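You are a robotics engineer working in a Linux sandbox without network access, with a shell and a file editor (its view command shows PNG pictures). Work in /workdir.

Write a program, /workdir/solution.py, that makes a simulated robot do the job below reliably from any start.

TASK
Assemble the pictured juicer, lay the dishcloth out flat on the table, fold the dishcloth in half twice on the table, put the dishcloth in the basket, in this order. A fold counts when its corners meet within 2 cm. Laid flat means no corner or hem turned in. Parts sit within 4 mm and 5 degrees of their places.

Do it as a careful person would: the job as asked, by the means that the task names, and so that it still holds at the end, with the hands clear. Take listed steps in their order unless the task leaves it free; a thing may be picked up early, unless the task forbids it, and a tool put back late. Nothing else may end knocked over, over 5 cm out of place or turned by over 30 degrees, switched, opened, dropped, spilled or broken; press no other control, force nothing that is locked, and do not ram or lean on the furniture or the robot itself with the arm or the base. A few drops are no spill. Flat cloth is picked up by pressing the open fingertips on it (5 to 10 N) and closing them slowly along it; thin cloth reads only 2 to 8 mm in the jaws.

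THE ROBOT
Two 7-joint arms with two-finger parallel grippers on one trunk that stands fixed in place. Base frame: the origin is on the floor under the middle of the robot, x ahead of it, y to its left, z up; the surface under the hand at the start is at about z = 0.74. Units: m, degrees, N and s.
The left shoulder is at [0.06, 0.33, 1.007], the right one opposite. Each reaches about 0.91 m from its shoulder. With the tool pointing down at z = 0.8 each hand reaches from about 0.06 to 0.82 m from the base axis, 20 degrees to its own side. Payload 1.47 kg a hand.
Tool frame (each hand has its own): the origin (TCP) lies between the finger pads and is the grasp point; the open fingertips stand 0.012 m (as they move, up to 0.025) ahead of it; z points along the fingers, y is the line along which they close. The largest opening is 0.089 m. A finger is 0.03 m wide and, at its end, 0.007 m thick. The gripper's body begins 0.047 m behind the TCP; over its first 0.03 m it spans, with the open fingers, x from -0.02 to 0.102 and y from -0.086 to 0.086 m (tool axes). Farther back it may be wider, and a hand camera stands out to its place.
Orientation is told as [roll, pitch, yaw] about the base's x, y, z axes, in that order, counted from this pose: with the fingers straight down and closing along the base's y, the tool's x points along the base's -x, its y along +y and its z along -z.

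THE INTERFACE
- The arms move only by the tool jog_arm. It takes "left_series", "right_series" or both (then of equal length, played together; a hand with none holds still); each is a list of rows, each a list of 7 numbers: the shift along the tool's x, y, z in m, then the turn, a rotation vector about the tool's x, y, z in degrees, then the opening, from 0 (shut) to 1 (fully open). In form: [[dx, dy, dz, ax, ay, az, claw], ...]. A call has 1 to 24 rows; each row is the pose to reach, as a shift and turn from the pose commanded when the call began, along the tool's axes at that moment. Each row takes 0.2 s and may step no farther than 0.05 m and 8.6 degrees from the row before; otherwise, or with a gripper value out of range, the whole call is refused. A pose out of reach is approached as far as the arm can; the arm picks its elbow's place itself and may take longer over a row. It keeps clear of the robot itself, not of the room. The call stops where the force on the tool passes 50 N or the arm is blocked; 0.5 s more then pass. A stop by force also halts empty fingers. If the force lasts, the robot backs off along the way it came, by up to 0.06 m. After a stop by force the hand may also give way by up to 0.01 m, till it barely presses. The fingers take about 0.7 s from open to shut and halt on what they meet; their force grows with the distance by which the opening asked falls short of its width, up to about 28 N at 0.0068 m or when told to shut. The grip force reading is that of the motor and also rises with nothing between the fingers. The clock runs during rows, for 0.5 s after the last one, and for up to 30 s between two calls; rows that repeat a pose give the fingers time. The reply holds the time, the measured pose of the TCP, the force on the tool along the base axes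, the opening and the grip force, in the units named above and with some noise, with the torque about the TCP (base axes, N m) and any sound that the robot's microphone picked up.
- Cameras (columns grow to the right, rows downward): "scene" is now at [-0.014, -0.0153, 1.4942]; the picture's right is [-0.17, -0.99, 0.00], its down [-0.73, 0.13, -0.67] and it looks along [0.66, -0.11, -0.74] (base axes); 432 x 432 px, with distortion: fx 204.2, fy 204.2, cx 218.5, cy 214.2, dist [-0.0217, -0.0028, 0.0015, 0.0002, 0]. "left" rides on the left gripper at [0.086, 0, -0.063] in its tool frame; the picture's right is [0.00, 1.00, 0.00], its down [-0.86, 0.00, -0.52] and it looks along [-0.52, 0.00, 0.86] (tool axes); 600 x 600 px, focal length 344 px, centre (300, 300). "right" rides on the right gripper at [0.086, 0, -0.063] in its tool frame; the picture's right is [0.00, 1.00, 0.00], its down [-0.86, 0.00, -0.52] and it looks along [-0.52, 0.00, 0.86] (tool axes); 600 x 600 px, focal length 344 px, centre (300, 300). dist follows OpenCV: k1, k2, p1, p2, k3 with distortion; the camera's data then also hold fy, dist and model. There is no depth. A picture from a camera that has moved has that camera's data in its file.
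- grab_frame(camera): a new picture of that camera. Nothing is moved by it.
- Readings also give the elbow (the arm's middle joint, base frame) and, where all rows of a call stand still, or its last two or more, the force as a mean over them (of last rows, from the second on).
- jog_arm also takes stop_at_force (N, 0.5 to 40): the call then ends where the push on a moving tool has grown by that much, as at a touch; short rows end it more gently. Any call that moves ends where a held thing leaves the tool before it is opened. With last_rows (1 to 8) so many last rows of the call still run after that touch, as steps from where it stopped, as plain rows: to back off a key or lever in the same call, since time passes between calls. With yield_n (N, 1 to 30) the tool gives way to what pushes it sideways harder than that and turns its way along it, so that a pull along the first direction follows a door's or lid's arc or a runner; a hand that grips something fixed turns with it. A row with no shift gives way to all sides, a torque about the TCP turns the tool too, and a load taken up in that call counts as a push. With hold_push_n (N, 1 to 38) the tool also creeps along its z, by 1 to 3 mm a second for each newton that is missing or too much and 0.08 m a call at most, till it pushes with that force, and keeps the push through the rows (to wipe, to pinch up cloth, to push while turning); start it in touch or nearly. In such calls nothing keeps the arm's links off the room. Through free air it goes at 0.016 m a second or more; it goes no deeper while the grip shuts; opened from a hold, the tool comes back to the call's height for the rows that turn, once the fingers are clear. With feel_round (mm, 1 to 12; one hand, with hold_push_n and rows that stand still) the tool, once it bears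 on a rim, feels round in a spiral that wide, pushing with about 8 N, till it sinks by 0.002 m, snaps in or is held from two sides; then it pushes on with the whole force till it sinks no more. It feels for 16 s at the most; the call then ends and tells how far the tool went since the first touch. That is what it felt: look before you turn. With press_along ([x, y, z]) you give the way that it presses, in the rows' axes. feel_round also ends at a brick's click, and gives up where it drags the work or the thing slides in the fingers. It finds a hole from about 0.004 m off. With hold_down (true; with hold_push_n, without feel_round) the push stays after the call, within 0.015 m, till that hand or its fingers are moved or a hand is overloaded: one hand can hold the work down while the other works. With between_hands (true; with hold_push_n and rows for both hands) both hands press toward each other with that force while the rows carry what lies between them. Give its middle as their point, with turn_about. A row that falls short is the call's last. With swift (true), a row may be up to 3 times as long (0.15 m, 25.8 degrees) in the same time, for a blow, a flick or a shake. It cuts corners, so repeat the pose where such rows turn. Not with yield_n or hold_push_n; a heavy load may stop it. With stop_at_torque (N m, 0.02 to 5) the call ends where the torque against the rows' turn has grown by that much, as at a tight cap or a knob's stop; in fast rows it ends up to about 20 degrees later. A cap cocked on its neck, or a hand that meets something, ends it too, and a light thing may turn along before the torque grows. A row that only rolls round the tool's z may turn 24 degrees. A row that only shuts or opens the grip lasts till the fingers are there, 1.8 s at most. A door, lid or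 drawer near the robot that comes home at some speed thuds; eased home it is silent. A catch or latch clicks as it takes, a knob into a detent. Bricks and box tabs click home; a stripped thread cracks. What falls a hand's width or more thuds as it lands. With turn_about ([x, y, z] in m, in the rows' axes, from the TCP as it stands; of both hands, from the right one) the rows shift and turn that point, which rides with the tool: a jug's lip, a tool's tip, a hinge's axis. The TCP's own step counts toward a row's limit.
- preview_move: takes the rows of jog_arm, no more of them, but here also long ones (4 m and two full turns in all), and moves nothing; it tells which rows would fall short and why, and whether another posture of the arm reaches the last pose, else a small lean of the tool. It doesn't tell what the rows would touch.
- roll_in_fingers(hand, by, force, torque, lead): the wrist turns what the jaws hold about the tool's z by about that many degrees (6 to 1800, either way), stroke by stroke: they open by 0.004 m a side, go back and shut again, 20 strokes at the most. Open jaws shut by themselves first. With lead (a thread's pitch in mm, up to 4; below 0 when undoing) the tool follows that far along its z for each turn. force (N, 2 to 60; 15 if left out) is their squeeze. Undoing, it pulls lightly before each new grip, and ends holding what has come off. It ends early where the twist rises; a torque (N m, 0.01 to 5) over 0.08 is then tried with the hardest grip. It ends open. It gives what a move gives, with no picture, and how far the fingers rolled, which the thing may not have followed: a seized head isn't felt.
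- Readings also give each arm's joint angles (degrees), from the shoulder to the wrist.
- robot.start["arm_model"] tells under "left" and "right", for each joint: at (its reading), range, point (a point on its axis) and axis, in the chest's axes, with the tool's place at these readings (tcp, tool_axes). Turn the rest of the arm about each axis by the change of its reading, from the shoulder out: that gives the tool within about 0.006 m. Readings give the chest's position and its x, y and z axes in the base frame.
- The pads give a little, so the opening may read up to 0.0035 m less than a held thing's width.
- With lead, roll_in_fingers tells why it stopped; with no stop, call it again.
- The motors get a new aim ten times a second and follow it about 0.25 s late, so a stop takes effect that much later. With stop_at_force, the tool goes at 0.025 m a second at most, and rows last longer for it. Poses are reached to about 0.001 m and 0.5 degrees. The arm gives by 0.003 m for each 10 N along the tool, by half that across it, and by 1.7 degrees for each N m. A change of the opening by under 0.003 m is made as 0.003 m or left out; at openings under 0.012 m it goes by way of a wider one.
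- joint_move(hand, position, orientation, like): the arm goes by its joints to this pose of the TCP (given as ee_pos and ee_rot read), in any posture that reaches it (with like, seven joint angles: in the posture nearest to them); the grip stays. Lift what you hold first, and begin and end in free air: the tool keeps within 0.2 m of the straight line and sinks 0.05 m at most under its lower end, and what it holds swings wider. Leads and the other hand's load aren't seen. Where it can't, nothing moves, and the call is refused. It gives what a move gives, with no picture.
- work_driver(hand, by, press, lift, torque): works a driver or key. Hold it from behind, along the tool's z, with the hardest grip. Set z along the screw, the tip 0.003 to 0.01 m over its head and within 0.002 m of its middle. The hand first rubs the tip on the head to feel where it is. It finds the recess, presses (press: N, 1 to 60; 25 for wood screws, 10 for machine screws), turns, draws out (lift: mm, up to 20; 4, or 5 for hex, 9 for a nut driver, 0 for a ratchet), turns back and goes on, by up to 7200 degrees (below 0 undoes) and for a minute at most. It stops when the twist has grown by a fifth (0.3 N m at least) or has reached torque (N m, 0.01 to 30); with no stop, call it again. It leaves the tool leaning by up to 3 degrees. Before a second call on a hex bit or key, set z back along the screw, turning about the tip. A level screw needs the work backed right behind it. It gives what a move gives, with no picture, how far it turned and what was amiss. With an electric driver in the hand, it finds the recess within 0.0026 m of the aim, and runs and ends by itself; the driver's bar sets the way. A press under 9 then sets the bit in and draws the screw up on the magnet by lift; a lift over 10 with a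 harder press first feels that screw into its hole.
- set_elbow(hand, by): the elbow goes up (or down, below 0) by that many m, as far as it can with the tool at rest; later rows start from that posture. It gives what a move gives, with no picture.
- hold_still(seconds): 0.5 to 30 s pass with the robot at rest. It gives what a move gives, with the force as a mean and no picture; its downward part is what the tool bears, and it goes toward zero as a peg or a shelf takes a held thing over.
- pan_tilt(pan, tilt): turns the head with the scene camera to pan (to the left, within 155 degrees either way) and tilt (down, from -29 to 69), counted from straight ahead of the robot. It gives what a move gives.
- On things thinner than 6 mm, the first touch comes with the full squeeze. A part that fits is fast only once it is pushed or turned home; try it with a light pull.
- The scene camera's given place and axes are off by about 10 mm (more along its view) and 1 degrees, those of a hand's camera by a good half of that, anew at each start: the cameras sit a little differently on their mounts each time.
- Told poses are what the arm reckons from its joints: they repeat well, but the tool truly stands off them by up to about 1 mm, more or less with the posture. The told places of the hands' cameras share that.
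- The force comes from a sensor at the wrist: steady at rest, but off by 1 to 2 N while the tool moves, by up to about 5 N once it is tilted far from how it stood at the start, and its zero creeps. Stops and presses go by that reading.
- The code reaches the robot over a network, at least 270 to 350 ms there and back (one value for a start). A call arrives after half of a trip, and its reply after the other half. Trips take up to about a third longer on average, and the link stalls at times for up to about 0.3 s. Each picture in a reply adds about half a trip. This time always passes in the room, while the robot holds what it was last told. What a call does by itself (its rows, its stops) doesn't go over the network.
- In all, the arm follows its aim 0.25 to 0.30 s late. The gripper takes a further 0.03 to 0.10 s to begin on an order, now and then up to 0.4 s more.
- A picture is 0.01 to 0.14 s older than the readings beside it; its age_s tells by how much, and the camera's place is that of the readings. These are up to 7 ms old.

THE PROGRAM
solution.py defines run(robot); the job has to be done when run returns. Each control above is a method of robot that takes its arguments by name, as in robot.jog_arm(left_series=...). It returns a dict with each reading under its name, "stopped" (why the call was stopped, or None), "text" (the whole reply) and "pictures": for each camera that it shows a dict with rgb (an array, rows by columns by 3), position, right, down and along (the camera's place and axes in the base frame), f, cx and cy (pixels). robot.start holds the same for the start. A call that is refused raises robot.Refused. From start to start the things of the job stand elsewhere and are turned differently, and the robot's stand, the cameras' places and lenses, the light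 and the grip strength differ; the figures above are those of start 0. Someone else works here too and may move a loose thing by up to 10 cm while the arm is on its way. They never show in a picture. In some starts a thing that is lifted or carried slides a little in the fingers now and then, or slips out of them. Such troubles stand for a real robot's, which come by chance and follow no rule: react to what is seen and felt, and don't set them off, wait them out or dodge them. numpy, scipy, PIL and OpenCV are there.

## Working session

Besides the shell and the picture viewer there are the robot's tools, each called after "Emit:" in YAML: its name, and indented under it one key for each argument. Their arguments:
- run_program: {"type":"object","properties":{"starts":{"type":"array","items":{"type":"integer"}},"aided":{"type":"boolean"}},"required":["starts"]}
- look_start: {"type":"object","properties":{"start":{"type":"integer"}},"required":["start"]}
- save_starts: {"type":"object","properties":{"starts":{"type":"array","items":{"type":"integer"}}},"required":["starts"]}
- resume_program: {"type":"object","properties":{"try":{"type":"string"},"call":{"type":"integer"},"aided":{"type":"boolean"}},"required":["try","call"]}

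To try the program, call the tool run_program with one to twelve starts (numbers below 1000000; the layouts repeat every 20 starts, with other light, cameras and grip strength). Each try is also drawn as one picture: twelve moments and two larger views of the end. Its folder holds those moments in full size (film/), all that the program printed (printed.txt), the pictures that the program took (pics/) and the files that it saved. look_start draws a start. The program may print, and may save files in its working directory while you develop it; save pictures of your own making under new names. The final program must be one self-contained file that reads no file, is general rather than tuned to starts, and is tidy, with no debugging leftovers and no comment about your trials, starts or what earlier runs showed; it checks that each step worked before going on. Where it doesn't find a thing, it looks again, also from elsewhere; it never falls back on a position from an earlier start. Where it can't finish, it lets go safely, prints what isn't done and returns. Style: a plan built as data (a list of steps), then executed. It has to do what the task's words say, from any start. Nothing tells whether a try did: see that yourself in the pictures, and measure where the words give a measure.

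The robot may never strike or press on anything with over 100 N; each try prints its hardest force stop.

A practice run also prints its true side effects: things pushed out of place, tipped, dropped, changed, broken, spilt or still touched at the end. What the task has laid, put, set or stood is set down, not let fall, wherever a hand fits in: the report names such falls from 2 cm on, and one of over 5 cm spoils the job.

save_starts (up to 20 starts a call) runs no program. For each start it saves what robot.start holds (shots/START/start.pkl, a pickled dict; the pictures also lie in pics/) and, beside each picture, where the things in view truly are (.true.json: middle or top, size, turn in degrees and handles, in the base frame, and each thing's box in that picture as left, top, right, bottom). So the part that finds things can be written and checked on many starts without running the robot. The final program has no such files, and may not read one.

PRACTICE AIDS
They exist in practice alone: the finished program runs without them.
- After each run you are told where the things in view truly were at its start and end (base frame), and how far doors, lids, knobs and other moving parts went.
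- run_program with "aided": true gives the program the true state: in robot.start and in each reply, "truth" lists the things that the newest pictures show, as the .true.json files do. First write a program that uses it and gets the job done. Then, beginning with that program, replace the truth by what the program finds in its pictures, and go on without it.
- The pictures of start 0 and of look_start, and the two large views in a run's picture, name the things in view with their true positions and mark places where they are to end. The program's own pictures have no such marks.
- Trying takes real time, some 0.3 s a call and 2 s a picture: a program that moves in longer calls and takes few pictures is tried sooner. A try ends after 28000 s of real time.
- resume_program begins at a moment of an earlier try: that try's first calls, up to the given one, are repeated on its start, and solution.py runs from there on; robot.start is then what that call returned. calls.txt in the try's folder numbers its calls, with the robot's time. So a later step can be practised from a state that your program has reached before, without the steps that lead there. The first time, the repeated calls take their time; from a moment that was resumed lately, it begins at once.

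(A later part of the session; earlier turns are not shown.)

```bash
cd /workdir; python3 -c "
import json,pickle
import numpy as np
for i in range(20):
    T={}
    for c in ['scene','left','right']:
        for t in json.load(open(f'shots/{i}/pics/000_{c}.true.json'))['things']: T[t['name']]=t
    s=pickle.load(open(f'shots/{i}/start.pkl','rb'))
    def f(n):
        if n not in T: return '-'*20
        t=T[n]; c=t.get('centre',t.get('top'))
        return '%s(%.2f,%5.2f,%4d)'%(n[:3],c[0],c[1],t.get('yaw',0))
    print('%2d'%i,*[f(n) for n in ['table','juicer stand','pulp sieve','draining tray','juice cup','pip strainer','leaflet','linen tray','dishcloth']], set(T)-{'table','juicer stand','pulp sieve','draining tray','juice cup','pip strainer','leaflet','linen tray','dishcloth','basket','lemon cone','lime cone','dust dome','dome grip'})
for i in range(20):
    T={}
    for c in ['scene','left','right']:
        for t in json.load(open(f'shots/{i}/pics/000_{c}.true.json'))['things']: T[t['name']]=t
    s=pickle.load(open(f'shots/{i}/start.pkl','rb'))
    print(i,T['dishcloth']['own_corners'],T['dishcloth']['top_z'])
for i in range(20):
    s=pickle.load(open(f'shots/{i}/start.pkl','rb'))
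    print(i,s['left_ee_pos'],s['left_ee_rot'],s['left_joint angles'],s['right_ee_pos'],s['right_ee_rot'],s['right_joint angles'],s['pictures']['left']['f'],s['pictures']['right']['f'],s['pictures']['scene']['f'],s['pictures']['scene']['position'], s['chest position'])
"
```

```text
 0 tab(0.58, 0.17,  90) jui(0.38,-0.04,-106) pul(0.55, 0.03, 111) dra(0.40, 0.26, -90) jui(0.48, 0.34,  10) pip(0.31, 0.33, -90) lea(0.71, 0.02, -90) lin(0.77,-0.40,-116) dis(0.36,-0.42,   0) set()
 1 tab(0.73, 0.32,  90) jui(0.46, 0.15,  21) pul(0.65, 0.14,  15) dra(0.54, 0.40, -89) jui(0.63, 0.48,  11) pip(0.45, 0.47, -89) lea(0.85, 0.21, -98) -------------------- dis(0.52,-0.26,   0) set()
 2 tab(0.69, 0.27,  90) jui(0.43, 0.05, -60) pul(0.64, 0.09,  80) dra(0.49, 0.35, -88) jui(0.57, 0.43,  12) pip(0.40, 0.42, -88) lea(0.81, 0.10, -91) lin(0.74,-0.30, -81) dis(0.47,-0.27,   0) set()
 3 tab(0.69, 0.21,  90) jui(0.43, 0.00, -69) pul(0.64, 0.08,-153) dra(0.49, 0.31, -90) jui(0.58, 0.39,  10) pip(0.39, 0.39, 116) -------------------- lin(0.80,-0.35, -98) dis(0.46,-0.32,   0) set()
 4 tab(0.64, 0.32,  90) jui(0.41, 0.13,-135) pul(0.59, 0.17, 167) dra(0.45, 0.41, -90) jui(0.53, 0.48,  10) pip(0.36, 0.48, -90) lea(0.77, 0.17, -88) lin(0.77,-0.29, -77) dis(0.43,-0.23,   0) set()
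 5 tab(0.58, 0.21,  90) jui(0.33, 0.01, 159) pul(0.53, 0.06,  56) dra(0.40, 0.31, -90) jui(0.48, 0.39,  10) pip(0.30, 0.39, -15) lea(0.71, 0.08, -91) lin(0.79,-0.35, -73) dis(0.37,-0.36,   0) set()
 6 tab(0.69, 0.17,  90) jui(0.44,-0.04,-112) pul(0.61,-0.03,-109) dra(0.49, 0.26, -90) jui(0.58, 0.34,  10) pip(0.41, 0.33, -90) lea(0.81, 0.03, -86) lin(0.85,-0.39, -72) dis(0.47,-0.46,   0) set()
 7 tab(0.58, 0.17,  90) jui(0.31,-0.03, -41) pul(0.48, 0.00, 141) dra(0.40, 0.26, -90) jui(0.48, 0.34,  10) pip(0.28, 0.33, -76) lea(0.70, 0.11, -94) lin(0.70,-0.41, -78) dis(0.39,-0.45,   0) set()
 8 tab(0.58, 0.27,  90) jui(0.39, 0.05, -89) pul(0.53, 0.09,  83) dra(0.38, 0.36, -90) jui(0.47, 0.43,  10) pip(0.29, 0.42, -90) lea(0.72, 0.11, -96) lin(0.66,-0.34,-109) dis(0.36,-0.26,   0) set()
 9 tab(0.58, 0.36,  90) jui(0.29, 0.15,  10) pul(0.50, 0.20,  -2) dra(0.38, 0.47, -95) jui(0.47, 0.54,   5) pip(0.30, 0.55, -95) lea(0.71, 0.23, -91) lin(0.69,-0.23, -62) dis(0.38,-0.18,   0) set()
10 tab(0.58, 0.32,  90) jui(0.32, 0.14,-122) pul(0.50, 0.16,-147) dra(0.38, 0.42, -90) jui(0.47, 0.49,  10) pip(0.30, 0.48, -90) lea(0.72, 0.12, -88) lin(0.77,-0.28,-102) dis(0.40,-0.24,   0) set()
11 tab(0.58, 0.17,  90) jui(0.31,-0.04, -59) pul(0.48,-0.00,  -6) dra(0.38, 0.26, -89) jui(0.47, 0.34,  11) pip(0.29, 0.33, -89) lea(0.72,-0.02, -93) lin(0.71,-0.41, -86) dis(0.39,-0.39,   0) set()
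12 tab(0.64, 0.17,  90) jui(0.34,-0.00, -83) pul(0.51, 0.03, 112) dra(0.43, 0.26, -90) jui(0.52, 0.33,  10) pip(0.35, 0.32, -90) lea(0.76, 0.01, -94) lin(0.82,-0.40, -94) dis(0.41,-0.38,   0) set()
13 tab(0.64, 0.36,  90) jui(0.34, 0.19, -56) pul(0.57, 0.17,-162) dra(0.43, 0.47, -91) jui(0.52, 0.54,   9) pip(0.34, 0.54, -91) lea(0.76, 0.23, -87) lin(0.78,-0.23,-116) dis(0.43,-0.12,   0) set()
14 tab(0.69, 0.17,  90) jui(0.41,-0.02, 102) pul(0.58, 0.02,  16) dra(0.49, 0.26, -85) jui(0.57, 0.34,  15) pip(0.40, 0.32, -85) lea(0.82, 0.07, -91) lin(0.87,-0.41, -61) dis(0.47,-0.45,   0) set()
15 tab(0.69, 0.32,  90) jui(0.45, 0.12, 157) pul(0.61, 0.15,  68) dra(0.49, 0.41, -90) jui(0.58, 0.48,  10) pip(0.41, 0.48, -90) -------------------- lin(0.88,-0.25, -74) dis(0.49,-0.28,   0) set()
16 tab(0.73, 0.32,  90) jui(0.49, 0.15, -65) pul(0.66, 0.12, -31) dra(0.54, 0.42, -92) jui(0.60, 0.50,  83) pip(0.46, 0.51,   8) -------------------- lin(0.84,-0.24, -81) dis(0.53,-0.28,   0) set()
17 tab(0.64, 0.32,  90) jui(0.38, 0.12,  45) pul(0.59, 0.13, -86) dra(0.42, 0.41, -93) jui(0.51, 0.48,   7) pip(0.34, 0.48, -93) lea(0.76, 0.16, -91) lin(0.81,-0.25, -94) dis(0.44,-0.28,   0) set()
18 tab(0.58, 0.21,  90) jui(0.34, 0.03,  21) pul(0.54, 0.08,-172) dra(0.39, 0.31, -84) jui(0.47, 0.39,  16) pip(0.29, 0.37, -84) lea(0.71, 0.07, -90) lin(0.79,-0.35, -82) dis(0.38,-0.30,   0) set()
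19 tab(0.64, 0.27,  90) jui(0.41, 0.08,-124) pul(0.58, 0.10, 104) dra(0.45, 0.36, -90) jui(0.53, 0.43,  10) pip(0.36, 0.43, -90) lea(0.77, 0.13, -87) lin(0.68,-0.27, -93) dis(0.45,-0.35,   0) set()
0 [[0.492, -0.39, 0.741], [0.434, -0.548, 0.741], [0.263, -0.408, 0.741], [0.329, -0.265, 0.741]] 0.797
1 [[0.676, -0.249, 0.741], [0.618, -0.372, 0.741], [0.367, -0.291, 0.741], [0.464, -0.093, 0.741]] 0.799
2 [[0.623, -0.24, 0.741], [0.557, -0.403, 0.741], [0.338, -0.27, 0.741], [0.417, -0.104, 0.741]] 0.799
3 [[0.603, -0.265, 0.741], [0.547, -0.415, 0.741], [0.363, -0.303, 0.744], [0.382, -0.164, 0.741]] 0.797
4 [[0.542, -0.156, 0.741], [0.561, -0.325, 0.741], [0.343, -0.262, 0.741], [0.327, -0.099, 0.741]] 0.799
5 [[0.5, -0.371, 0.741], [0.404, -0.5, 0.741], [0.272, -0.328, 0.747], [0.355, -0.192, 0.741]] 0.785
6 [[0.592, -0.414, 0.741], [0.554, -0.567, 0.741], [0.348, -0.469, 0.741], [0.396, -0.295, 0.741]] 0.784
7 [[0.54, -0.395, 0.741], [0.481, -0.569, 0.741], [0.271, -0.444, 0.741], [0.318, -0.287, 0.741]] 0.786
8 [[0.523, -0.241, 0.741], [0.454, -0.385, 0.741], [0.238, -0.25, 0.741], [0.302, -0.087, 0.741]] 0.787
9 [[0.505, -0.173, 0.741], [0.451, -0.309, 0.741], [0.264, -0.155, 0.741], [0.333, -0.008, 0.741]] 0.796
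10 [[0.558, -0.217, 0.741], [0.507, -0.345, 0.741], [0.287, -0.231, 0.741], [0.334, -0.073, 0.741]] 0.8
11 [[0.493, -0.309, 0.741], [0.507, -0.481, 0.741], [0.284, -0.439, 0.742], [0.269, -0.26, 0.741]] 0.8
12 [[0.549, -0.38, 0.741], [0.46, -0.517, 0.741], [0.3, -0.353, 0.741], [0.391, -0.206, 0.741]] 0.78
13 [[0.557, -0.08, 0.741], [0.528, -0.253, 0.741], [0.331, -0.115, 0.741], [0.354, 0.04, 0.741]] 0.788
14 [[0.62, -0.45, 0.741], [0.521, -0.569, 0.742], [0.386, -0.416, 0.741], [0.437, -0.276, 0.741]] 0.784
15 [[0.625, -0.249, 0.741], [0.574, -0.412, 0.741], [0.396, -0.264, 0.743], [0.439, -0.12, 0.741]] 0.801
16 [[0.666, -0.261, 0.741], [0.625, -0.404, 0.741], [0.438, -0.269, 0.745], [0.462, -0.117, 0.741]] 0.785
17 [[0.568, -0.22, 0.741], [0.539, -0.374, 0.741], [0.32, -0.308, 0.749], [0.337, -0.144, 0.741]] 0.793
18 [[0.512, -0.281, 0.741], [0.455, -0.418, 0.741], [0.273, -0.28, 0.741], [0.315, -0.13, 0.741]] 0.791
19 [[0.573, -0.275, 0.741], [0.535, -0.451, 0.741], [0.328, -0.372, 0.741], [0.359, -0.2, 0.741]] 0.793
0 [0.4531, 0.0942, 1.0487] [0.0, 0.0, 0.1] [28.8, -4.1, 2.1, 108.1, 0.2, 76.1, -149.1] [0.39, -0.25, 1.0863] [0.0, -0.2, -0.1] [75.4, -41.3, -41.5, 121.5, -26.1, 91.5, -139.0] 343.8 343.8 204.2 [-0.014  -0.0153  1.4942] [0.0001, 0.0, 1.0069]
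1 [0.4909, 0.3664, 1.0243] [0.0, 0.0, 0.0] [-85.6, -29.7, 66.8, 115.6, 27.7, 78.6, 152.1] [0.4559, -0.0805, 1.008] [0.0, 0.0, 0.0] [28.1, -1.7, 4.0, 112.0, 0.1, 69.6, -147.9] 343.8 343.8 201.9 [-0.0159 -0.0068  1.4902] [-0.0, -0.0001, 1.007]
2 [0.5626, 0.3573, 0.9933] [0.0, 0.0, 0.1] [106.6, -49.6, -82.2, 102.4, -49.0, 87.7, -148.8] [0.4474, -0.1189, 0.9849] [0.0, 0.0, 0.1] [36.8, -6.1, -7.9, 120.6, -1.0, 65.4, -150.7] 343.8 343.8 228.8 [-0.0139 -0.0128  1.4939] [0.0, -0.0, 1.0072]
3 [0.4139, 0.2078, 1.029] [0.0, 0.0, 0.1] [38.0, -21.1, -16.2, 126.8, -6.0, 73.6, -155.3] [0.4366, -0.1534, 1.0341] [0.0, 0.0, 0.0] [83.2, -20.4, -50.1, 118.2, -16.0, 75.7, -141.1] 343.8 343.8 195.6 [-1.150e-02  1.000e-03  1.496e+00] [0.0, 0.0001, 1.007]
4 [0.4005, 0.2316, 1.0804] [0.1, -0.1, 0.0] [77.3, -37.6, -43.2, 120.4, -24.8, 89.0, -138.9] [0.3848, -0.0712, 1.0549] [-0.2, 0.0, 0.1] [39.4, -12.4, -0.7, 115.5, -0.3, 76.9, -141.3] 343.8 343.8 186.7 [-0.0197 -0.0063  1.4854] [-0.0002, -0.0001, 1.0069]
5 [0.3736, 0.1175, 1.0725] [0.0, 0.0, 0.1] [60.8, -21.2, -21.8, 119.0, -7.8, 80.8, -138.4] [0.4689, -0.2552, 1.0231] [0.0, 0.1, 0.0] [64.9, -18.9, -47.9, 120.0, -14.4, 73.5, -157.2] 343.8 343.8 226.7 [-0.019  -0.0193  1.4886] [-0.0, 0.0001, 1.0068]
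6 [0.4379, 0.15, 1.0249] [0.2, 0.0, -0.1] [40.1, -11.8, -13.3, 119.5, -3.0, 72.0, -152.1] [0.4175, -0.1999, 1.0366] [0.0, 0.0, 0.0] [81.1, -32.1, -48.4, 123.6, -23.9, 79.9, -138.1] 343.8 343.8 190.4 [-0.0189 -0.0133  1.4873] [-0.0, -0.0002, 1.0071]
7 [0.4517, 0.1008, 1.0051] [0.0, 0.1, 0.0] [27.3, -4.3, 2.9, 115.4, 0.3, 68.9, -149.8] [0.3855, -0.2567, 1.0591] [0.0, 0.0, 0.0] [73.3, -43.2, -42.0, 126.8, -27.3, 88.3, -139.0] 343.8 343.8 193.3 [-0.0262 -0.0122  1.479 ] [-0.0001, 0.0001, 1.007]
8 [0.4013, 0.2305, 1.0919] [0.0, 0.0, 0.0] [60.5, -29.7, -32.9, 118.9, -15.6, 86.7, -148.0] [0.4512, -0.1027, 1.0172] [0.0, 0.0, 0.0] [30.3, -4.9, -0.1, 114.1, 0.0, 70.8, -149.8] 343.8 343.8 207.8 [-0.0268 -0.0121  1.4783] [0.0001, 0.0001, 1.0069]
9 [0.4028, 0.333, 1.0601] [0.0, 0.0, 0.0] [60.0, -40.9, -42.8, 125.4, -26.5, 87.3, -153.7] [0.5211, -0.0257, 1.011] [0.0, 0.0, -0.1] [11.0, 16.3, 26.4, 90.8, -7.5, 74.6, -141.5] 343.8 343.8 192.6 [-2.2100e-02  1.3000e-03  1.4823e+00] [0.0, -0.0001, 1.0068]
10 [0.4425, 0.2857, 1.028] [0.0, 0.0, -0.1] [72.1, -33.5, -52.1, 123.9, -26.3, 79.4, -149.7] [0.4469, -0.1214, 0.9878] [0.0, 0.0, 0.0] [36.5, -6.5, -7.8, 120.6, -1.0, 65.8, -150.8] 343.8 343.8 212.7 [-0.0159 -0.0049  1.4899] [0.0, 0.0, 1.0069]
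11 [0.4382, 0.1481, 1.009] [0.0, 0.0, 0.0] [39.9, -11.2, -13.1, 121.6, -2.7, 69.3, -152.1] [0.3925, -0.2454, 1.0691] [0.0, -0.1, 0.1] [75.4, -40.9, -42.6, 123.9, -26.4, 88.7, -138.9] 343.8 343.8 194.8 [-0.0217 -0.0073  1.4831] [-0.0001, -0.0001, 1.007]
12 [0.445, 0.1278, 1.0016] [0.0, 0.0, 0.1] [40.4, -8.0, -12.0, 119.7, -1.8, 68.1, -150.7] [0.4244, -0.1846, 1.0212] [0.0, 0.0, 0.0] [81.5, -27.9, -49.7, 124.1, -21.6, 75.8, -139.2] 343.8 343.8 186.1 [-0.0206 -0.0118  1.4849] [-0.0002, 0.0, 1.0069]
13 [0.4031, 0.35, 1.0326] [0.0, 0.0, 0.0] [-59.4, -38.8, 42.3, 130.0, 25.3, 81.7, 152.1] [0.3905, -0.0309, 1.0648] [0.0, 0.0, 0.0] [38.3, -6.6, 3.6, 108.1, 0.4, 78.5, -138.2] 343.8 343.8 203.0 [-2.150e-02 -1.300e-03  1.483e+00] [-0.0, -0.0001, 1.0069]
14 [0.4531, 0.0948, 1.02] [0.0, 0.0, -0.1] [27.7, -3.9, 3.1, 112.5, 0.2, 71.3, -149.3] [0.4916, -0.2428, 0.9906] [0.0, 0.0, 0.0] [77.6, -14.2, -61.3, 119.8, -13.5, 67.7, -157.7] 343.8 343.8 232.6 [-0.0166 -0.0108  1.4897] [0.0, 0.0001, 1.0069]
15 [0.4031, 0.2269, 1.0338] [0.0, -0.1, 0.0] [81.8, -40.7, -48.5, 127.0, -29.5, 83.5, -135.2] [0.4514, -0.1001, 1.0469] [0.0, 0.0, 0.1] [30.4, -5.0, 0.0, 109.3, 0.0, 75.7, -149.7] 343.8 343.8 186.6 [-0.0166 -0.0073  1.4892] [0.0001, 0.0001, 1.0072]
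16 [0.3719, 0.2754, 1.0907] [0.0, 0.1, 0.0] [52.7, -37.5, -29.2, 124.5, -17.2, 89.4, -151.0] [0.4459, -0.1237, 1.0278] [0.0, 0.0, 0.0] [42.5, -8.1, -13.4, 115.5, -2.0, 72.4, -150.2] 343.8 343.8 215.7 [-0.016  -0.0062  1.4899] [-0.0001, 0.0001, 1.007]
17 [0.2905, 0.6577, 0.9903] [0.0, 0.0, 0.0] [-73.6, -14.7, 17.2, 127.7, 4.7, 66.4, 121.2] [0.4546, -0.0861, 1.0303] [0.0, 0.0, 0.1] [26.2, -3.0, 5.3, 109.8, 0.3, 73.1, -148.6] 343.8 343.8 221.1 [-0.0282 -0.0031  1.4762] [-0.0001, 0.0, 1.0068]
18 [0.4206, 0.1922, 1.0253] [0.0, 0.0, 0.0] [38.6, -18.5, -15.4, 125.4, -5.1, 72.6, -154.5] [0.4085, -0.2185, 1.0365] [0.1, 0.0, -0.2] [78.5, -35.9, -46.8, 125.9, -25.6, 81.3, -137.9] 343.8 343.8 189.9 [-0.0219 -0.0176  1.4847] [-0.0001, 0.0002, 1.007]
19 [0.4143, 0.2055, 1.0235] [0.1, 0.0, -0.1] [83.5, -35.3, -50.6, 126.1, -27.0, 79.5, -136.1] [0.3807, -0.0883, 1.06] [0.0, 0.1, 0.1] [45.2, -15.2, -7.2, 117.3, -1.9, 77.9, -141.4] 343.8 343.8 187.7 [-0.0223 -0.0121  1.4831] [0.0001, -0.0, 1.0069]
```

```bash
cd /workdir; python3 -c "
import cv2, numpy as np
for b in range(0,20,12):
    ims=[]
    for i in range(b,min(b+12,20)):
        im=cv2.imread(f'shots/{i}/pics/000_right.png')[0:400,:500]
        cv2.putText(im,str(i),(5,25),0,0.9,(255,255,255),2)
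        ims.append(im)
    cv2.imwrite(f'v/r{b}.png',np.vstack([np.hstack(ims[k:k+4]) for k in range(0,len(ims),4)]))
"
```

```text
(no output)
```

View /workdir/v/r0.png

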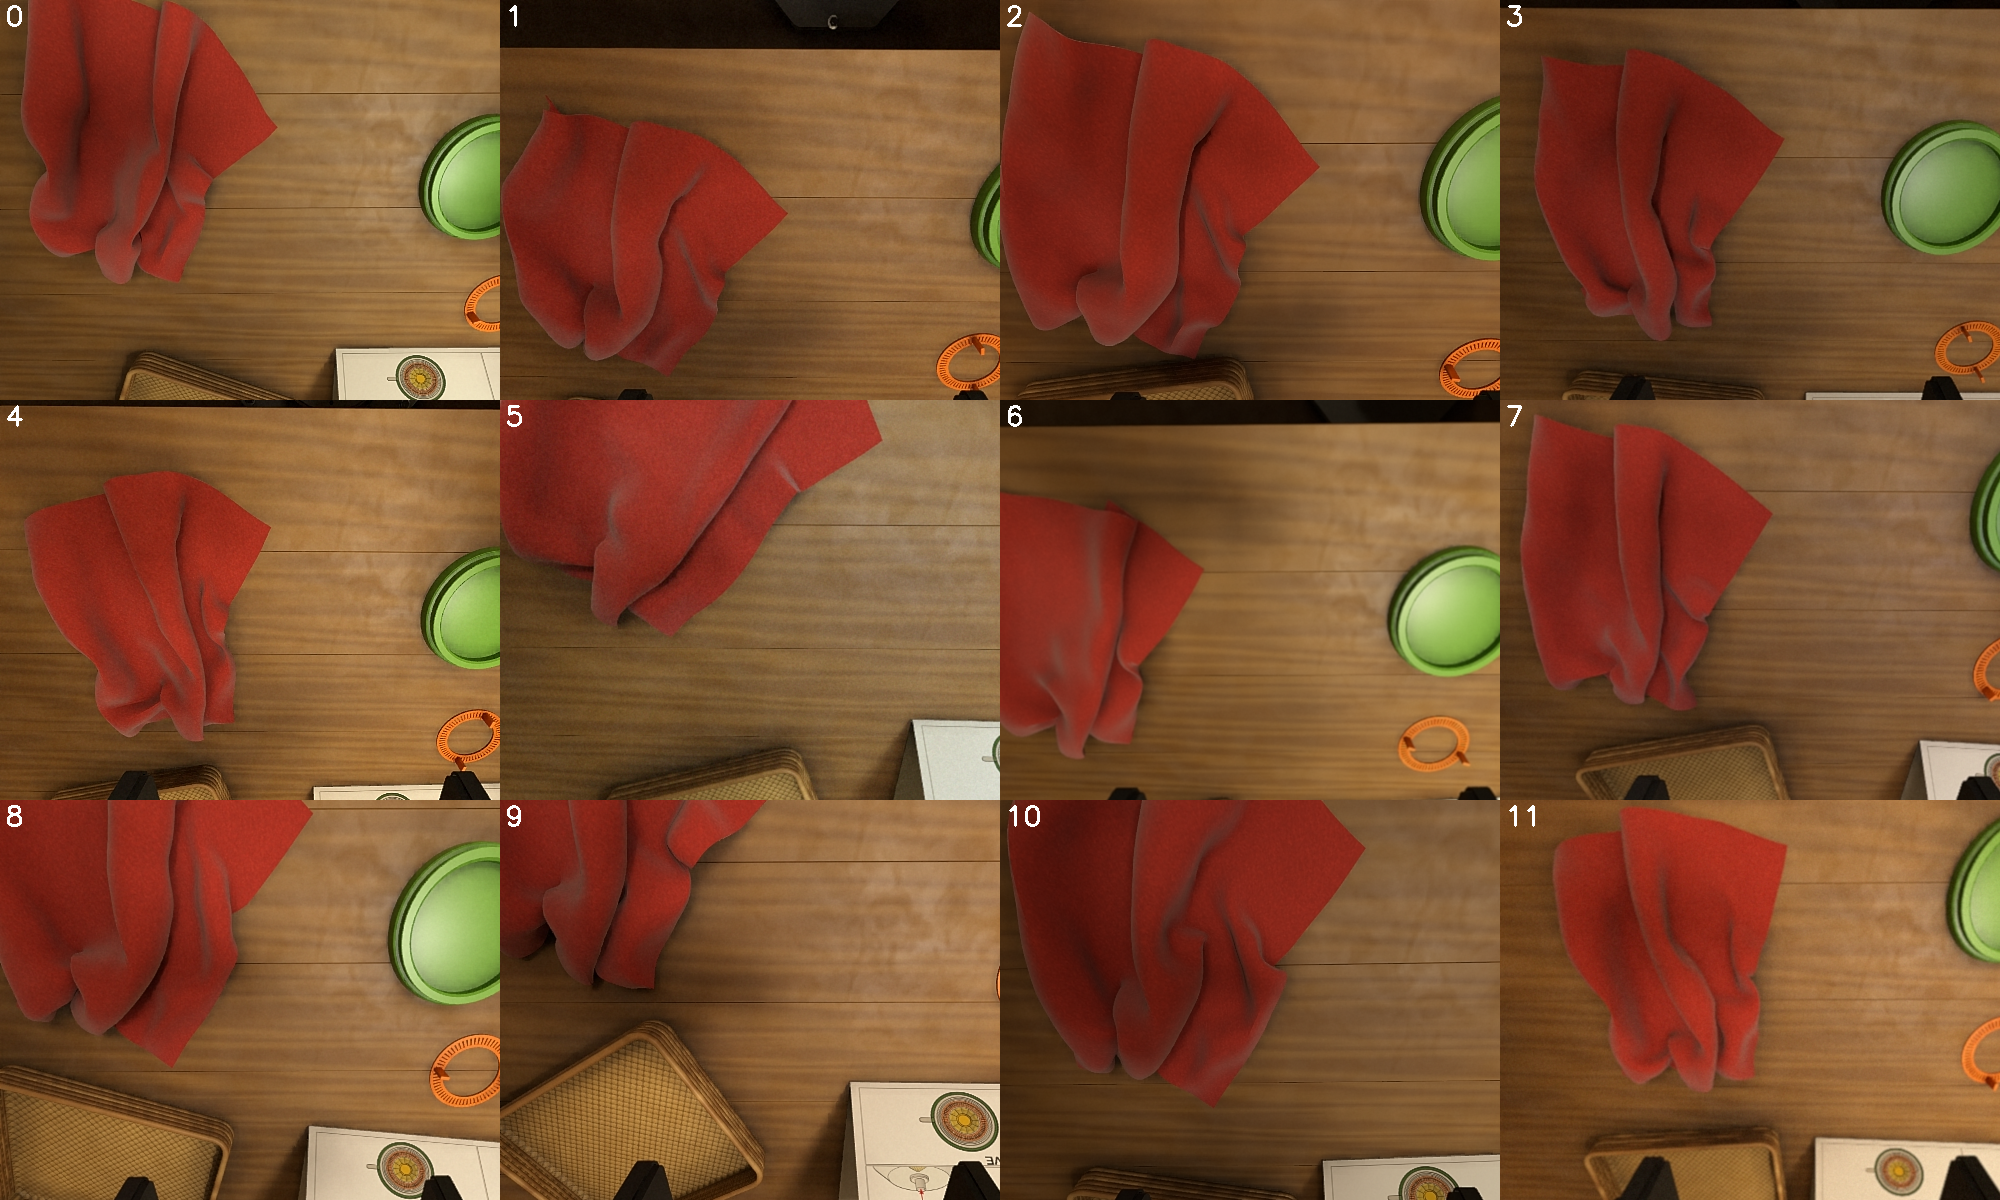

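Emit:
look_start:
  start: 2

```text
time_s: 0.0
left_ee_pos: [0.5626, 0.3573, 0.9933]
left_ee_rot: [0.0, 0.0, 0.1]
left_wrist_force: [0.0, 0.0, 0.0]
left_torque: [0.0, 0.0, 0.0]
left_grip_width: 0.0888
left_finger_force: 0.0
left_joint angles: [106.6, -49.6, -82.2, 102.4, -49.0, 87.7, -148.8]
left_elbow: [0.1721, 0.524, 1.2019]
right_ee_pos: [0.4474, -0.1189, 0.9849]
right_ee_rot: [0.0, 0.0, 0.1]
right_wrist_force: [0.0, 0.0, 0.0]
right_torque: [0.0, 0.0, 0.0]
right_grip_width: 0.0888
right_finger_force: 0.0
right_joint angles: [36.8, -6.1, -7.9, 120.6, -1.0, 65.4, -150.7]
right_elbow: [0.0811, -0.323, 1.304]
chest position: [0.0, -0.0, 1.0072]
chest axes: [[1.0, 0.0, 0.0], [0.0, 1.0, 0.0], [0.0, 0.0, 1.0]]
head pan, tilt: [-8.3, 47.9]
pictures: runs/002_start2/pics/000_scene.png, runs/002_start2/pics/000_right.png, runs/002_start2/pics/000_left.png
```

```bash
cd /workdir; mkdir -p dev; cat > dev/lib0.py <<'EOF'
import math, time, pickle
import numpy as np, cv2
from scipy.spatial.transform import Rotation as Rot
R0 = np.diag([-1., 1., -1.])
def rpy(r=0,p=0,y=0): return Rot.from_euler('xyz',[r,p,y],degrees=True).as_matrix()@R0
def to_rpy(R): return Rot.from_matrix(R@R0).as_euler('xyz',degrees=True)
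class Bot:
    def __init__(s, robot):
        s.r=robot; s.last=robot.start; s.cmd={}; s.claw={}
        for h in ('left','right'):
            s.sync(h); s.claw[h]=min(1,s.last[h+'_grip_width']/0.0888)
    def pose(s,h): return np.array(s.last[h+'_ee_pos']), rpy(*s.last[h+'_ee_rot'])
    def sync(s,h): s.cmd[h]=s.pose(h)
    def move(s,h,p=None,R=None,claw=None,step=0.04,astep=8,hold=0,**kw):
        p0,Ra=s.cmd[h]
        p=p0 if p is None else np.array(p,float); R=Ra if R is None else R
        c0=s.claw[h]; c=c0 if claw is None else claw
        rv=Rot.from_matrix(Ra.T@R).as_rotvec()
        n=max(1,math.ceil(np.linalg.norm(p-p0)/step),math.ceil(np.degrees(np.linalg.norm(rv))/astep))
        way=[(p0+(p-p0)*k/n,Ra@Rot.from_rotvec(rv*k/n).as_matrix(),c) for k in range(1,n+1)]
        way+=[way[-1]]*hold
        return s.play({h:way},**kw)
    def play(s,ways,**kw):
        n=max(len(w) for w in ways.values())
        for i in range(0,n,24):
            args={}
            for h,w in ways.items():
                p0,Ra=s.cmd[h]
                args[h+'_series']=[[*map(float,Ra.T@(p-p0)),*map(float,Rot.from_matrix(Ra.T@R).as_rotvec(degrees=True)),float(c)] for p,R,c in w[i:i+24]]
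            s.last=s.r.jog_arm(**args,**kw)
            for h,w in ways.items():
                p,R,c=w[i:i+24][-1]; s.cmd[h]=(p,R); s.claw[h]=c
                if s.last['stopped'] or kw.get('hold_push_n'): s.sync(h)
            if s.last['stopped']: print('STOP',s.last['stopped']); break
        return s.last
    def pic(s,c): 
        r=s.r.grab_frame(camera=c); return r['pictures'][c]
EOF
cat dev/lib0.py > solution.py; cat >> solution.py <<'EOF'
def run(robot):
    b=Bot(robot)
    T={t['name']:t for t in robot.start['truth']['things']} if isinstance(robot.start['truth'],dict) else {t['name']:t for t in robot.start['truth']}
    print(robot.start['truth'])
    print([m for m in dir(robot) if not m.startswith('_')])
    L=np.array(T['leaflet']['centre'])
    r=b.move('right',[0.4,-0.35,1.05],rpy())
    print(r['text']); print(r.keys(), r['pictures'].keys())
    # leaflet
    R=rpy(0,-45,0)
    cam=np.array([0.086,0,-0.063])
    for dy,dz,d in [(0,0.06,0.30),(0.11,0.07,0.2),(0,0.07,0.2),(-0.11,0.07,0.2),(-0.11,-0.03,0.2),(0.11,-0.03,0.2)]:
        c=L+np.array([-0.05,dy,dz])+d*np.array([-0.94,0,0.34])
        r=b.move('left',c-R@cam,R)
        print(r['left_ee_pos'],c-R@cam,r['left_ee_rot'],r['left_joint angles'])
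        g=robot.grab_frame(camera='left')
    print(g.keys(), g['text'])
    b.move('left',[0.4,0.1,1.0],rpy())
    for n in ['juicer stand','pulp sieve','dust dome','juice cup','pip strainer','dome grip','lime cone','lemon cone']:
        p=np.array(T[n]['centre'])
        r=b.move('left',[p[0]-0.01,p[1],0.87],rpy(0,0,0))
        print(n,r['left_ee_pos'],r['left_ee_rot'],r['left_joint angles'])
        b.pic('left')
EOF
```

```text
(no output)
```

Emit:
run_program:
  starts: [0]
  aided: true

```text
start 0: the program ran to its end; ended at 43 s after 30 calls; force stops 0; side effects: none; picture: runs/003_start0/film.png
truly, at the start (base frame, m): juicer stand middle [0.383, -0.042, 0.754], turned -106.0 degrees; juice cup middle [0.483, 0.335, 0.781], turned 10.0 degrees; pip strainer middle [0.307, 0.33, 0.757], turned -90.0 degrees; pulp sieve middle [0.546, 0.028, 0.753], turned 111.0 degrees; lemon cone middle [0.37, 0.21, 0.771], turned -90.0 degrees; dust dome middle [0.487, 0.19, 0.778], turned -90.0 degrees; lime cone middle [0.31, 0.162, 0.761], turned -90.0 degrees; dome grip middle [0.275, 0.226, 0.755], turned -90.0 degrees; dishcloth middle [0.365, -0.425, 0.756], its own corners [[0.492, -0.39, 0.741], [0.434, -0.548, 0.741], [0.263, -0.408, 0.741], [0.329, -0.265, 0.741]], 42% lying open; table top [0.585, 0.165, 0.74], turned 90.0 degrees; linen tray top [0.771, -0.402, 0.745], turned -116.0 degrees; leaflet middle [0.715, 0.02, 0.873], turned -90.0 degrees; draining tray middle [0.395, 0.262, 0.746], turned -90.0 degrees
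truly, at the end (base frame, m): juicer stand middle [0.383, -0.042, 0.754], turned -106.0 degrees; juice cup middle [0.483, 0.335, 0.781], turned 10.0 degrees; pip strainer middle [0.307, 0.33, 0.757], turned -90.0 degrees; pulp sieve middle [0.546, 0.028, 0.753], turned 111.0 degrees; lemon cone middle [0.37, 0.21, 0.771], turned -90.0 degrees; dust dome middle [0.487, 0.19, 0.778], turned -90.0 degrees; lime cone middle [0.31, 0.162, 0.761], turned -90.0 degrees; dome grip middle [0.275, 0.226, 0.755], turned -90.0 degrees; dishcloth middle [0.365, -0.425, 0.756], its own corners [[0.492, -0.39, 0.741], [0.434, -0.548, 0.741], [0.263, -0.408, 0.741], [0.329, -0.265, 0.741]], 42% lying open; table top [0.585, 0.165, 0.74], turned 90.0 degrees; linen tray top [0.771, -0.402, 0.745], turned -116.0 degrees; draining tray middle [0.395, 0.262, 0.746], turned -90.0 degrees; leaflet middle [0.715, 0.02, 0.873], turned -90.0 degrees
force: [0.0, 0.0, -0.1]
right_torque: [-0.01, 0.01, 0.01]
right_grip_width: 0.0888
right_finger_force: 0.1
right_joint angles: [67.8, -49.2, -47.7, 126.5, -34.2, 91.1, -148.7]
right_elbow: [0.0211, -0.5292, 1.225]
right joints allow a turn about the tool's z of: [360.0, -70.0]
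chest position: [0.0, 0.0, 1.0069]
chest axes: [[1.0, 0.0, 0.0001], [0.0, 1.0, 0.0], [-0.0001, 0.0, 1.0]]
head pan, tilt: [-9.8, 47.7]
dict_keys(['stopped', 'text', 'time_s', 'left_ee_pos', 'left_ee_rot', 'left_wrist_force', 'left_torque', 'left_grip_width', 'left_finger_force', 'left_joint angles', 'left_elbow', 'right_ee_pos', 'right_ee_rot', 'right_wrist_force', 'right_torque', 'right_grip_width', 'right_finger_force', 'right_joint angles', 'right_elbow', "right joints allow a turn about the tool's z of", 'chest position', 'chest axes', 'head pan, tilt', 'truth', 'pictures']) dict_keys([])
[0.4887, 0.0198, 1.0516] [0.48835891 0.02       1.05126346] [-0.3, -44.9, 0.0] [25.8, -11.0, 16.8, 128.4, -47.0, 36.2, -104.3]
[0.5825, 0.1301, 1.0279] [0.58235891 0.13       1.02726346] [-0.2, -44.9, 0.0] [17.5, -6.0, 4.3, 129.7, -48.5, 19.8, -117.1]
[0.583, 0.0215, 1.027] [0.58235891 0.02       1.02726346] [-0.1, -45.0, 0.0] [23.4, 4.5, 12.1, 116.2, -53.6, 31.5, -104.8]
[0.5822, -0.0895, 1.0277] [ 0.58235891 -0.09        1.02726346] [-0.1, -45.0, 0.0] [31.8, 18.5, 16.4, 97.3, -56.0, 44.4, -99.4]
[0.582, -0.0897, 0.9273] [ 0.58235891 -0.09        0.92726346] [-0.1, -45.0, 0.0] [34.0, 25.5, 12.6, 101.9, -68.2, 37.6, -85.0]
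[0.5825, 0.1294, 0.9268] [0.58235891 0.13       0.92726346] [-0.1, -45.0, 0.0] [17.6, 5.1, 1.8, 129.8, -82.8, 13.7, -83.5]
dict_keys(['stopped', 'text', 'taken', 'truth', 'pictures']) taken
juicer stand [0.3732, -0.0418, 0.8711] [0.0, -0.1, -0.2] [36.5, 10.2, 13.9, 121.5, -3.3, 48.6, -127.8]
pulp sieve [0.5351, 0.0275, 0.8708] [0.0, 0.1, -0.3] [27.2, 23.5, 6.0, 102.3, -2.8, 54.4, -145.9]
dust dome [0.4771, 0.1897, 0.8708] [0.0, 0.0, -0.1] [16.3, 2.0, 2.3, 131.7, -0.2, 46.3, -161.4]
juice cup [0.4736, 0.3341, 0.87] [0.0, 0.0, -0.2] [63.0, -5.7, -63.3, 137.1, -7.1, 45.7, -175.4]
pip strainer [0.298, 0.3297, 0.8699] [0.1, -0.4, -0.2] [35.0, -51.4, -37.8, 167.5, -33.3, 61.3, -153.7]
dome grip [0.2646, 0.2252, 0.8701] [0.4, -0.1, -0.2] [48.9, -48.2, -24.0, 169.5, -21.4, 58.0, -136.1]
lime cone [0.2997, 0.1624, 0.8701] [0.0, 0.0, -0.2] [58.0, -29.7, -24.1, 159.6, -15.6, 49.0, -133.0]
lemon cone [0.3599, 0.2089, 0.87] [0.1, 0.0, -0.2] [54.4, -23.8, -33.1, 154.0, -17.4, 47.7, -144.6]
```

```bash
cd /workdir; ls runs/003_start0 runs/003_start0/pics; cat runs/003_start0/calls.txt | head -40; head -c 4000 runs/003_start0/printed.txt; python3 -c "
import cv2, numpy as np,glob
fs=sorted(glob.glob('runs/003_start0/pics/*_left.png'))
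print(fs)
ims=[cv2.imread(f)[::-1,::-1] for f in fs]
ims=ims[-14:]
cv2.imwrite('v/a.png',np.vstack([np.hstack(ims[0:3]),np.hstack(ims[3:6])]))
cv2.imwrite('v/b.png',np.vstack([np.hstack(ims[6:9]),np.hstack(ims[9:12]),np.hstack(ims[12:14]+[ims[0]*0])]))
"
```

```text
runs/003_start0:
calls.txt
film
film.png
pics
printed.txt
solution.py

runs/003_start0/pics:
000_left.json
000_left.png
000_right.json
000_right.png
000_scene.json
000_scene.png
003_left.json
003_left.png
006_left.json
006_left.png
008_left.json
008_left.png
011_left.json
011_left.png
013_left.json
013_left.png
016_left.json
016_left.png
020_left.json
020_left.png
022_left.json
022_left.png
025_left.json
025_left.png
027_left.json
027_left.png
030_left.json
030_left.png
032_left.json
032_left.png
034_left.json
034_left.png
037_left.json
037_left.png
1 2.1 s jog_arm
2 4.2 s jog_arm
3 4.6 s grab_frame
4 6.5 s jog_arm
5 6.9 s grab_frame
6 9.3 s jog_arm
7 9.8 s grab_frame
8 12.3 s jog_arm
9 12.7 s grab_frame
10 14.6 s jog_arm
11 14.9 s grab_frame
12 18.0 s jog_arm
13 18.4 s grab_frame
14 20.8 s jog_arm
15 23.5 s jog_arm
16 23.9 s grab_frame
17 26.0 s jog_arm
18 26.4 s grab_frame
19 29.3 s jog_arm
20 29.7 s grab_frame
21 32.0 s jog_arm
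22 32.4 s grab_frame
23 34.5 s jog_arm
24 34.8 s grab_frame
25 36.5 s jog_arm
26 36.9 s grab_frame
27 39.2 s jog_arm
28 39.6 s grab_frame
29 41.8 s jog_arm
30 42.2 s grab_frame
[{'name': 'juicer stand', 'centre': [0.383, -0.042, 0.754], 'size': [0.132, 0.132, 0.028], 'yaw': -106.0, 'tilt': 0, 'foot_top_z': [0.74, 0.768]}, {'name': 'juice cup', 'centre': [0.483, 0.335, 0.781], 'size': [0.147, 0.111, 0.075], 'yaw': 10.0, 'tilt': 0, 'foot_top_z': [0.744, 0.819], 'handles': [[0.548, 0.347, 0.789]]}, {'name': 'pip strainer', 'centre': [0.307, 0.33, 0.757], 'size': [0.12, 0.12, 0.026], 'yaw': -90.0, 'tilt': 0, 'foot_top_z': [0.744, 0.77]}, {'name': 'pulp sieve', 'centre': [0.546, 0.028, 0.753], 'size': [0.09, 0.09, 0.026], 'yaw': 111.0, 'tilt': 0, 'foot_top_z': [0.74, 0.766]}, {'name': 'lemon cone', 'centre': [0.37, 0.21, 0.771], 'size': [0.058, 0.058, 0.054], 'yaw': -90.0, 'tilt': 0, 'foot_top_z': [0.744, 0.798]}, {'name': 'dust dome', 'centre': [0.487, 0.19, 0.778], 'size': [0.119, 0.119, 0.069], 'yaw': -90.0, 'tilt': 0, 'foot_top_z': [0.744, 0.813]}, {'name': 'lime cone', 'centre': [0.31, 0.162, 0.761], 'size': [0.038, 0.038, 0.034], 'yaw': -90.0, 'tilt': 0, 'foot_top_z': [0.744, 0.778]}, {'name': 'dome grip', 'centre': [0.275, 0.226, 0.755], 'size': [0.029, 0.029, 0.023], 'yaw': -90.0, 'tilt': 0, 'foot_top_z': [0.744, 0.767]}, {'name': 'dishcloth', 'centre': [0.365, -0.425, 0.756], 'corners': [[0.22, -0.468, 0.751], [0.464, -0.54, 0.743], [0.507, -0.399, 0.747], [0.329, -0.265, 0.741]], 'top_z': 0.797, 'own_corners': [[0.492, -0.39, 0.741], [0.434, -0.548, 0.741], [0.263, -0.408, 0.741], [0.329, -0.265, 0.741]], 'lies_open': 0.42}, {'name': 'table', 'top': [0.585, 0.165, 0.74], 'size': [1.92, 0.78], 'yaw': 90.0}, {'name': 'linen tray', 'top': [0.771, -0.402, 0.745], 'size':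 [0.254, 0.204], 'yaw': -116.0}, {'name': 'leaflet', 'centre': [0.715, 0.02, 0.873], 'size': [0.42, 0.193, 0.265], 'yaw': -90.0, 'tilt': 0, 'foot_top_z': [0.74, 1.005]}, {'name': 'draining tray', 'centre': [0.395, 0.262, 0.746], 'size': [0.29, 0.33, 0.012], 'yaw': -90.0, 'tilt': 0, 'foot_top_z': [0.74, 0.752]}]
['Refused', 'start']
time_s: 2.1
left_ee_pos: [0.4532, 0.0939, 1.0487]
left_ee_rot: [0.0, 0.0, 0.1]
left_wrist_force: [0.0, 0.0, 0.0]
left_torque: [-0.01, 0.0, 0.0]
left_grip_width: 0.0888
left_finger_force: 0.0
left_joint angles: [28.7, -4.1, 2.1, 108.0, 0.2, 76.1, -149.1]
left_elbow: [0.0871, 0.313, 1.3031]
right_ee_pos: [0.4004, -0.3495, 1.05]
right_ee_rot: [-0.1, -0.2, -0.1]
right_wrist_force: [0.0, 0.0, -0.1]
right_torque: [-0.01, 0.01, 0.01]
right_grip_width: 0.0888
right_finger_force: 0.1
right_joint angles: [67.8, -49.2, -47.7, 126.5, -34.2, 91.1, -148.7]
right_elbow: [0.0211, -0.5292, 1.225]
right joints allow a turn about the tool's z of: [360.0, -70.0]
chest position: [0.0, 0.0, 1.0069]
chest axes: [[1.0, 0.0, 0.0001], [0.0, 1.0, 0.0], [-0.0001, 0.0, 1.0]]
head pan, tilt: [-9.8, 47.7]
dict_keys(['stopped', 'text', 'time_s', 'left_ee_pos', 'left_ee_rot', 'left_wrist_force', 'left_torque', 'left_grip_width', 'left_finger_force', 'left_joint angles', 'left_elbow', 'right_ee_pos', 'right_ee_rot', 'right_wrist_force', 'right_torque', 'right_grip_width', 'right_finger_force', 'right_joint angles', 'right_elbow', "right joints allow a turn about the tool's z of", 'chest position', 'chest axes', 'head pan, tilt', 'truth', 'pictures']) dict_keys([])
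[0.4887, 0.0198, 1.0516] [0.48835891 0.02       1.05126346] [-0.3, -44.9, 0.0] [25.8, -11.0, 16.8, 128.4, -47.0, 36.2, -104.3]
[0.5825, 0.1301, 1.0279] [0.58235891 0.13       1.02726346] [-0.2, -44.9, 0.0] [17.5, -6.0, 4.3, 129.7, -48.5, 19.8, -117.1]
[0.583, 0.0215, 1.027] [0.58235891 0.02       1.02726346] [-0.1, -45.0, 0.0] [23.4, 4.5, 12.1, 116.2, -53.6, 31.5, -104.8]
[0.5822, -0.0895, 1.0277] [ 0.58235891 -0.09        1.02726346] [-0.1, -45.0, 0.0] [31.8, 18.5, 16.4, 97.3, -56.0, 44.4, -99.4]
[0.582, -0.0897, 0.9273] [ 0.58235891 -0.09        0.92726346] [-0.1, -45.0, 0.0] [34.0, 25.5, 12.6, 101.9, -68.2, 37.6, -85.0]
[0.5825, 0.1294, 0.9268] [0.58235891 0.13       0.92726346] [-0.1, -45.0, 0.0] [17.6, 5.1, 1.8, 129.8, -82.8, 13.7, -83.5]
dict_keys(['stopped', 'text', 'taken['runs/003_start0/pics/000_left.png', 'runs/003_start0/pics/003_left.png', 'runs/003_start0/pics/006_left.png', 'runs/003_start0/pics/008_left.png', 'runs/003_start0/pics/011_left.png', 'runs/003_start0/pics/013_left.png', 'runs/003_start0/pics/016_left.png', 'runs/003_start0/pics/020_left.png', 'runs/003_start0/pics/022_left.png', 'runs/003_start0/pics/025_left.png', 'runs/003_start0/pics/027_left.png', 'runs/003_start0/pics/030_left.png', 'runs/003_start0/pics/032_left.png', 'runs/003_start0/pics/034_left.png', 'runs/003_start0/pics/037_left.png']
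```

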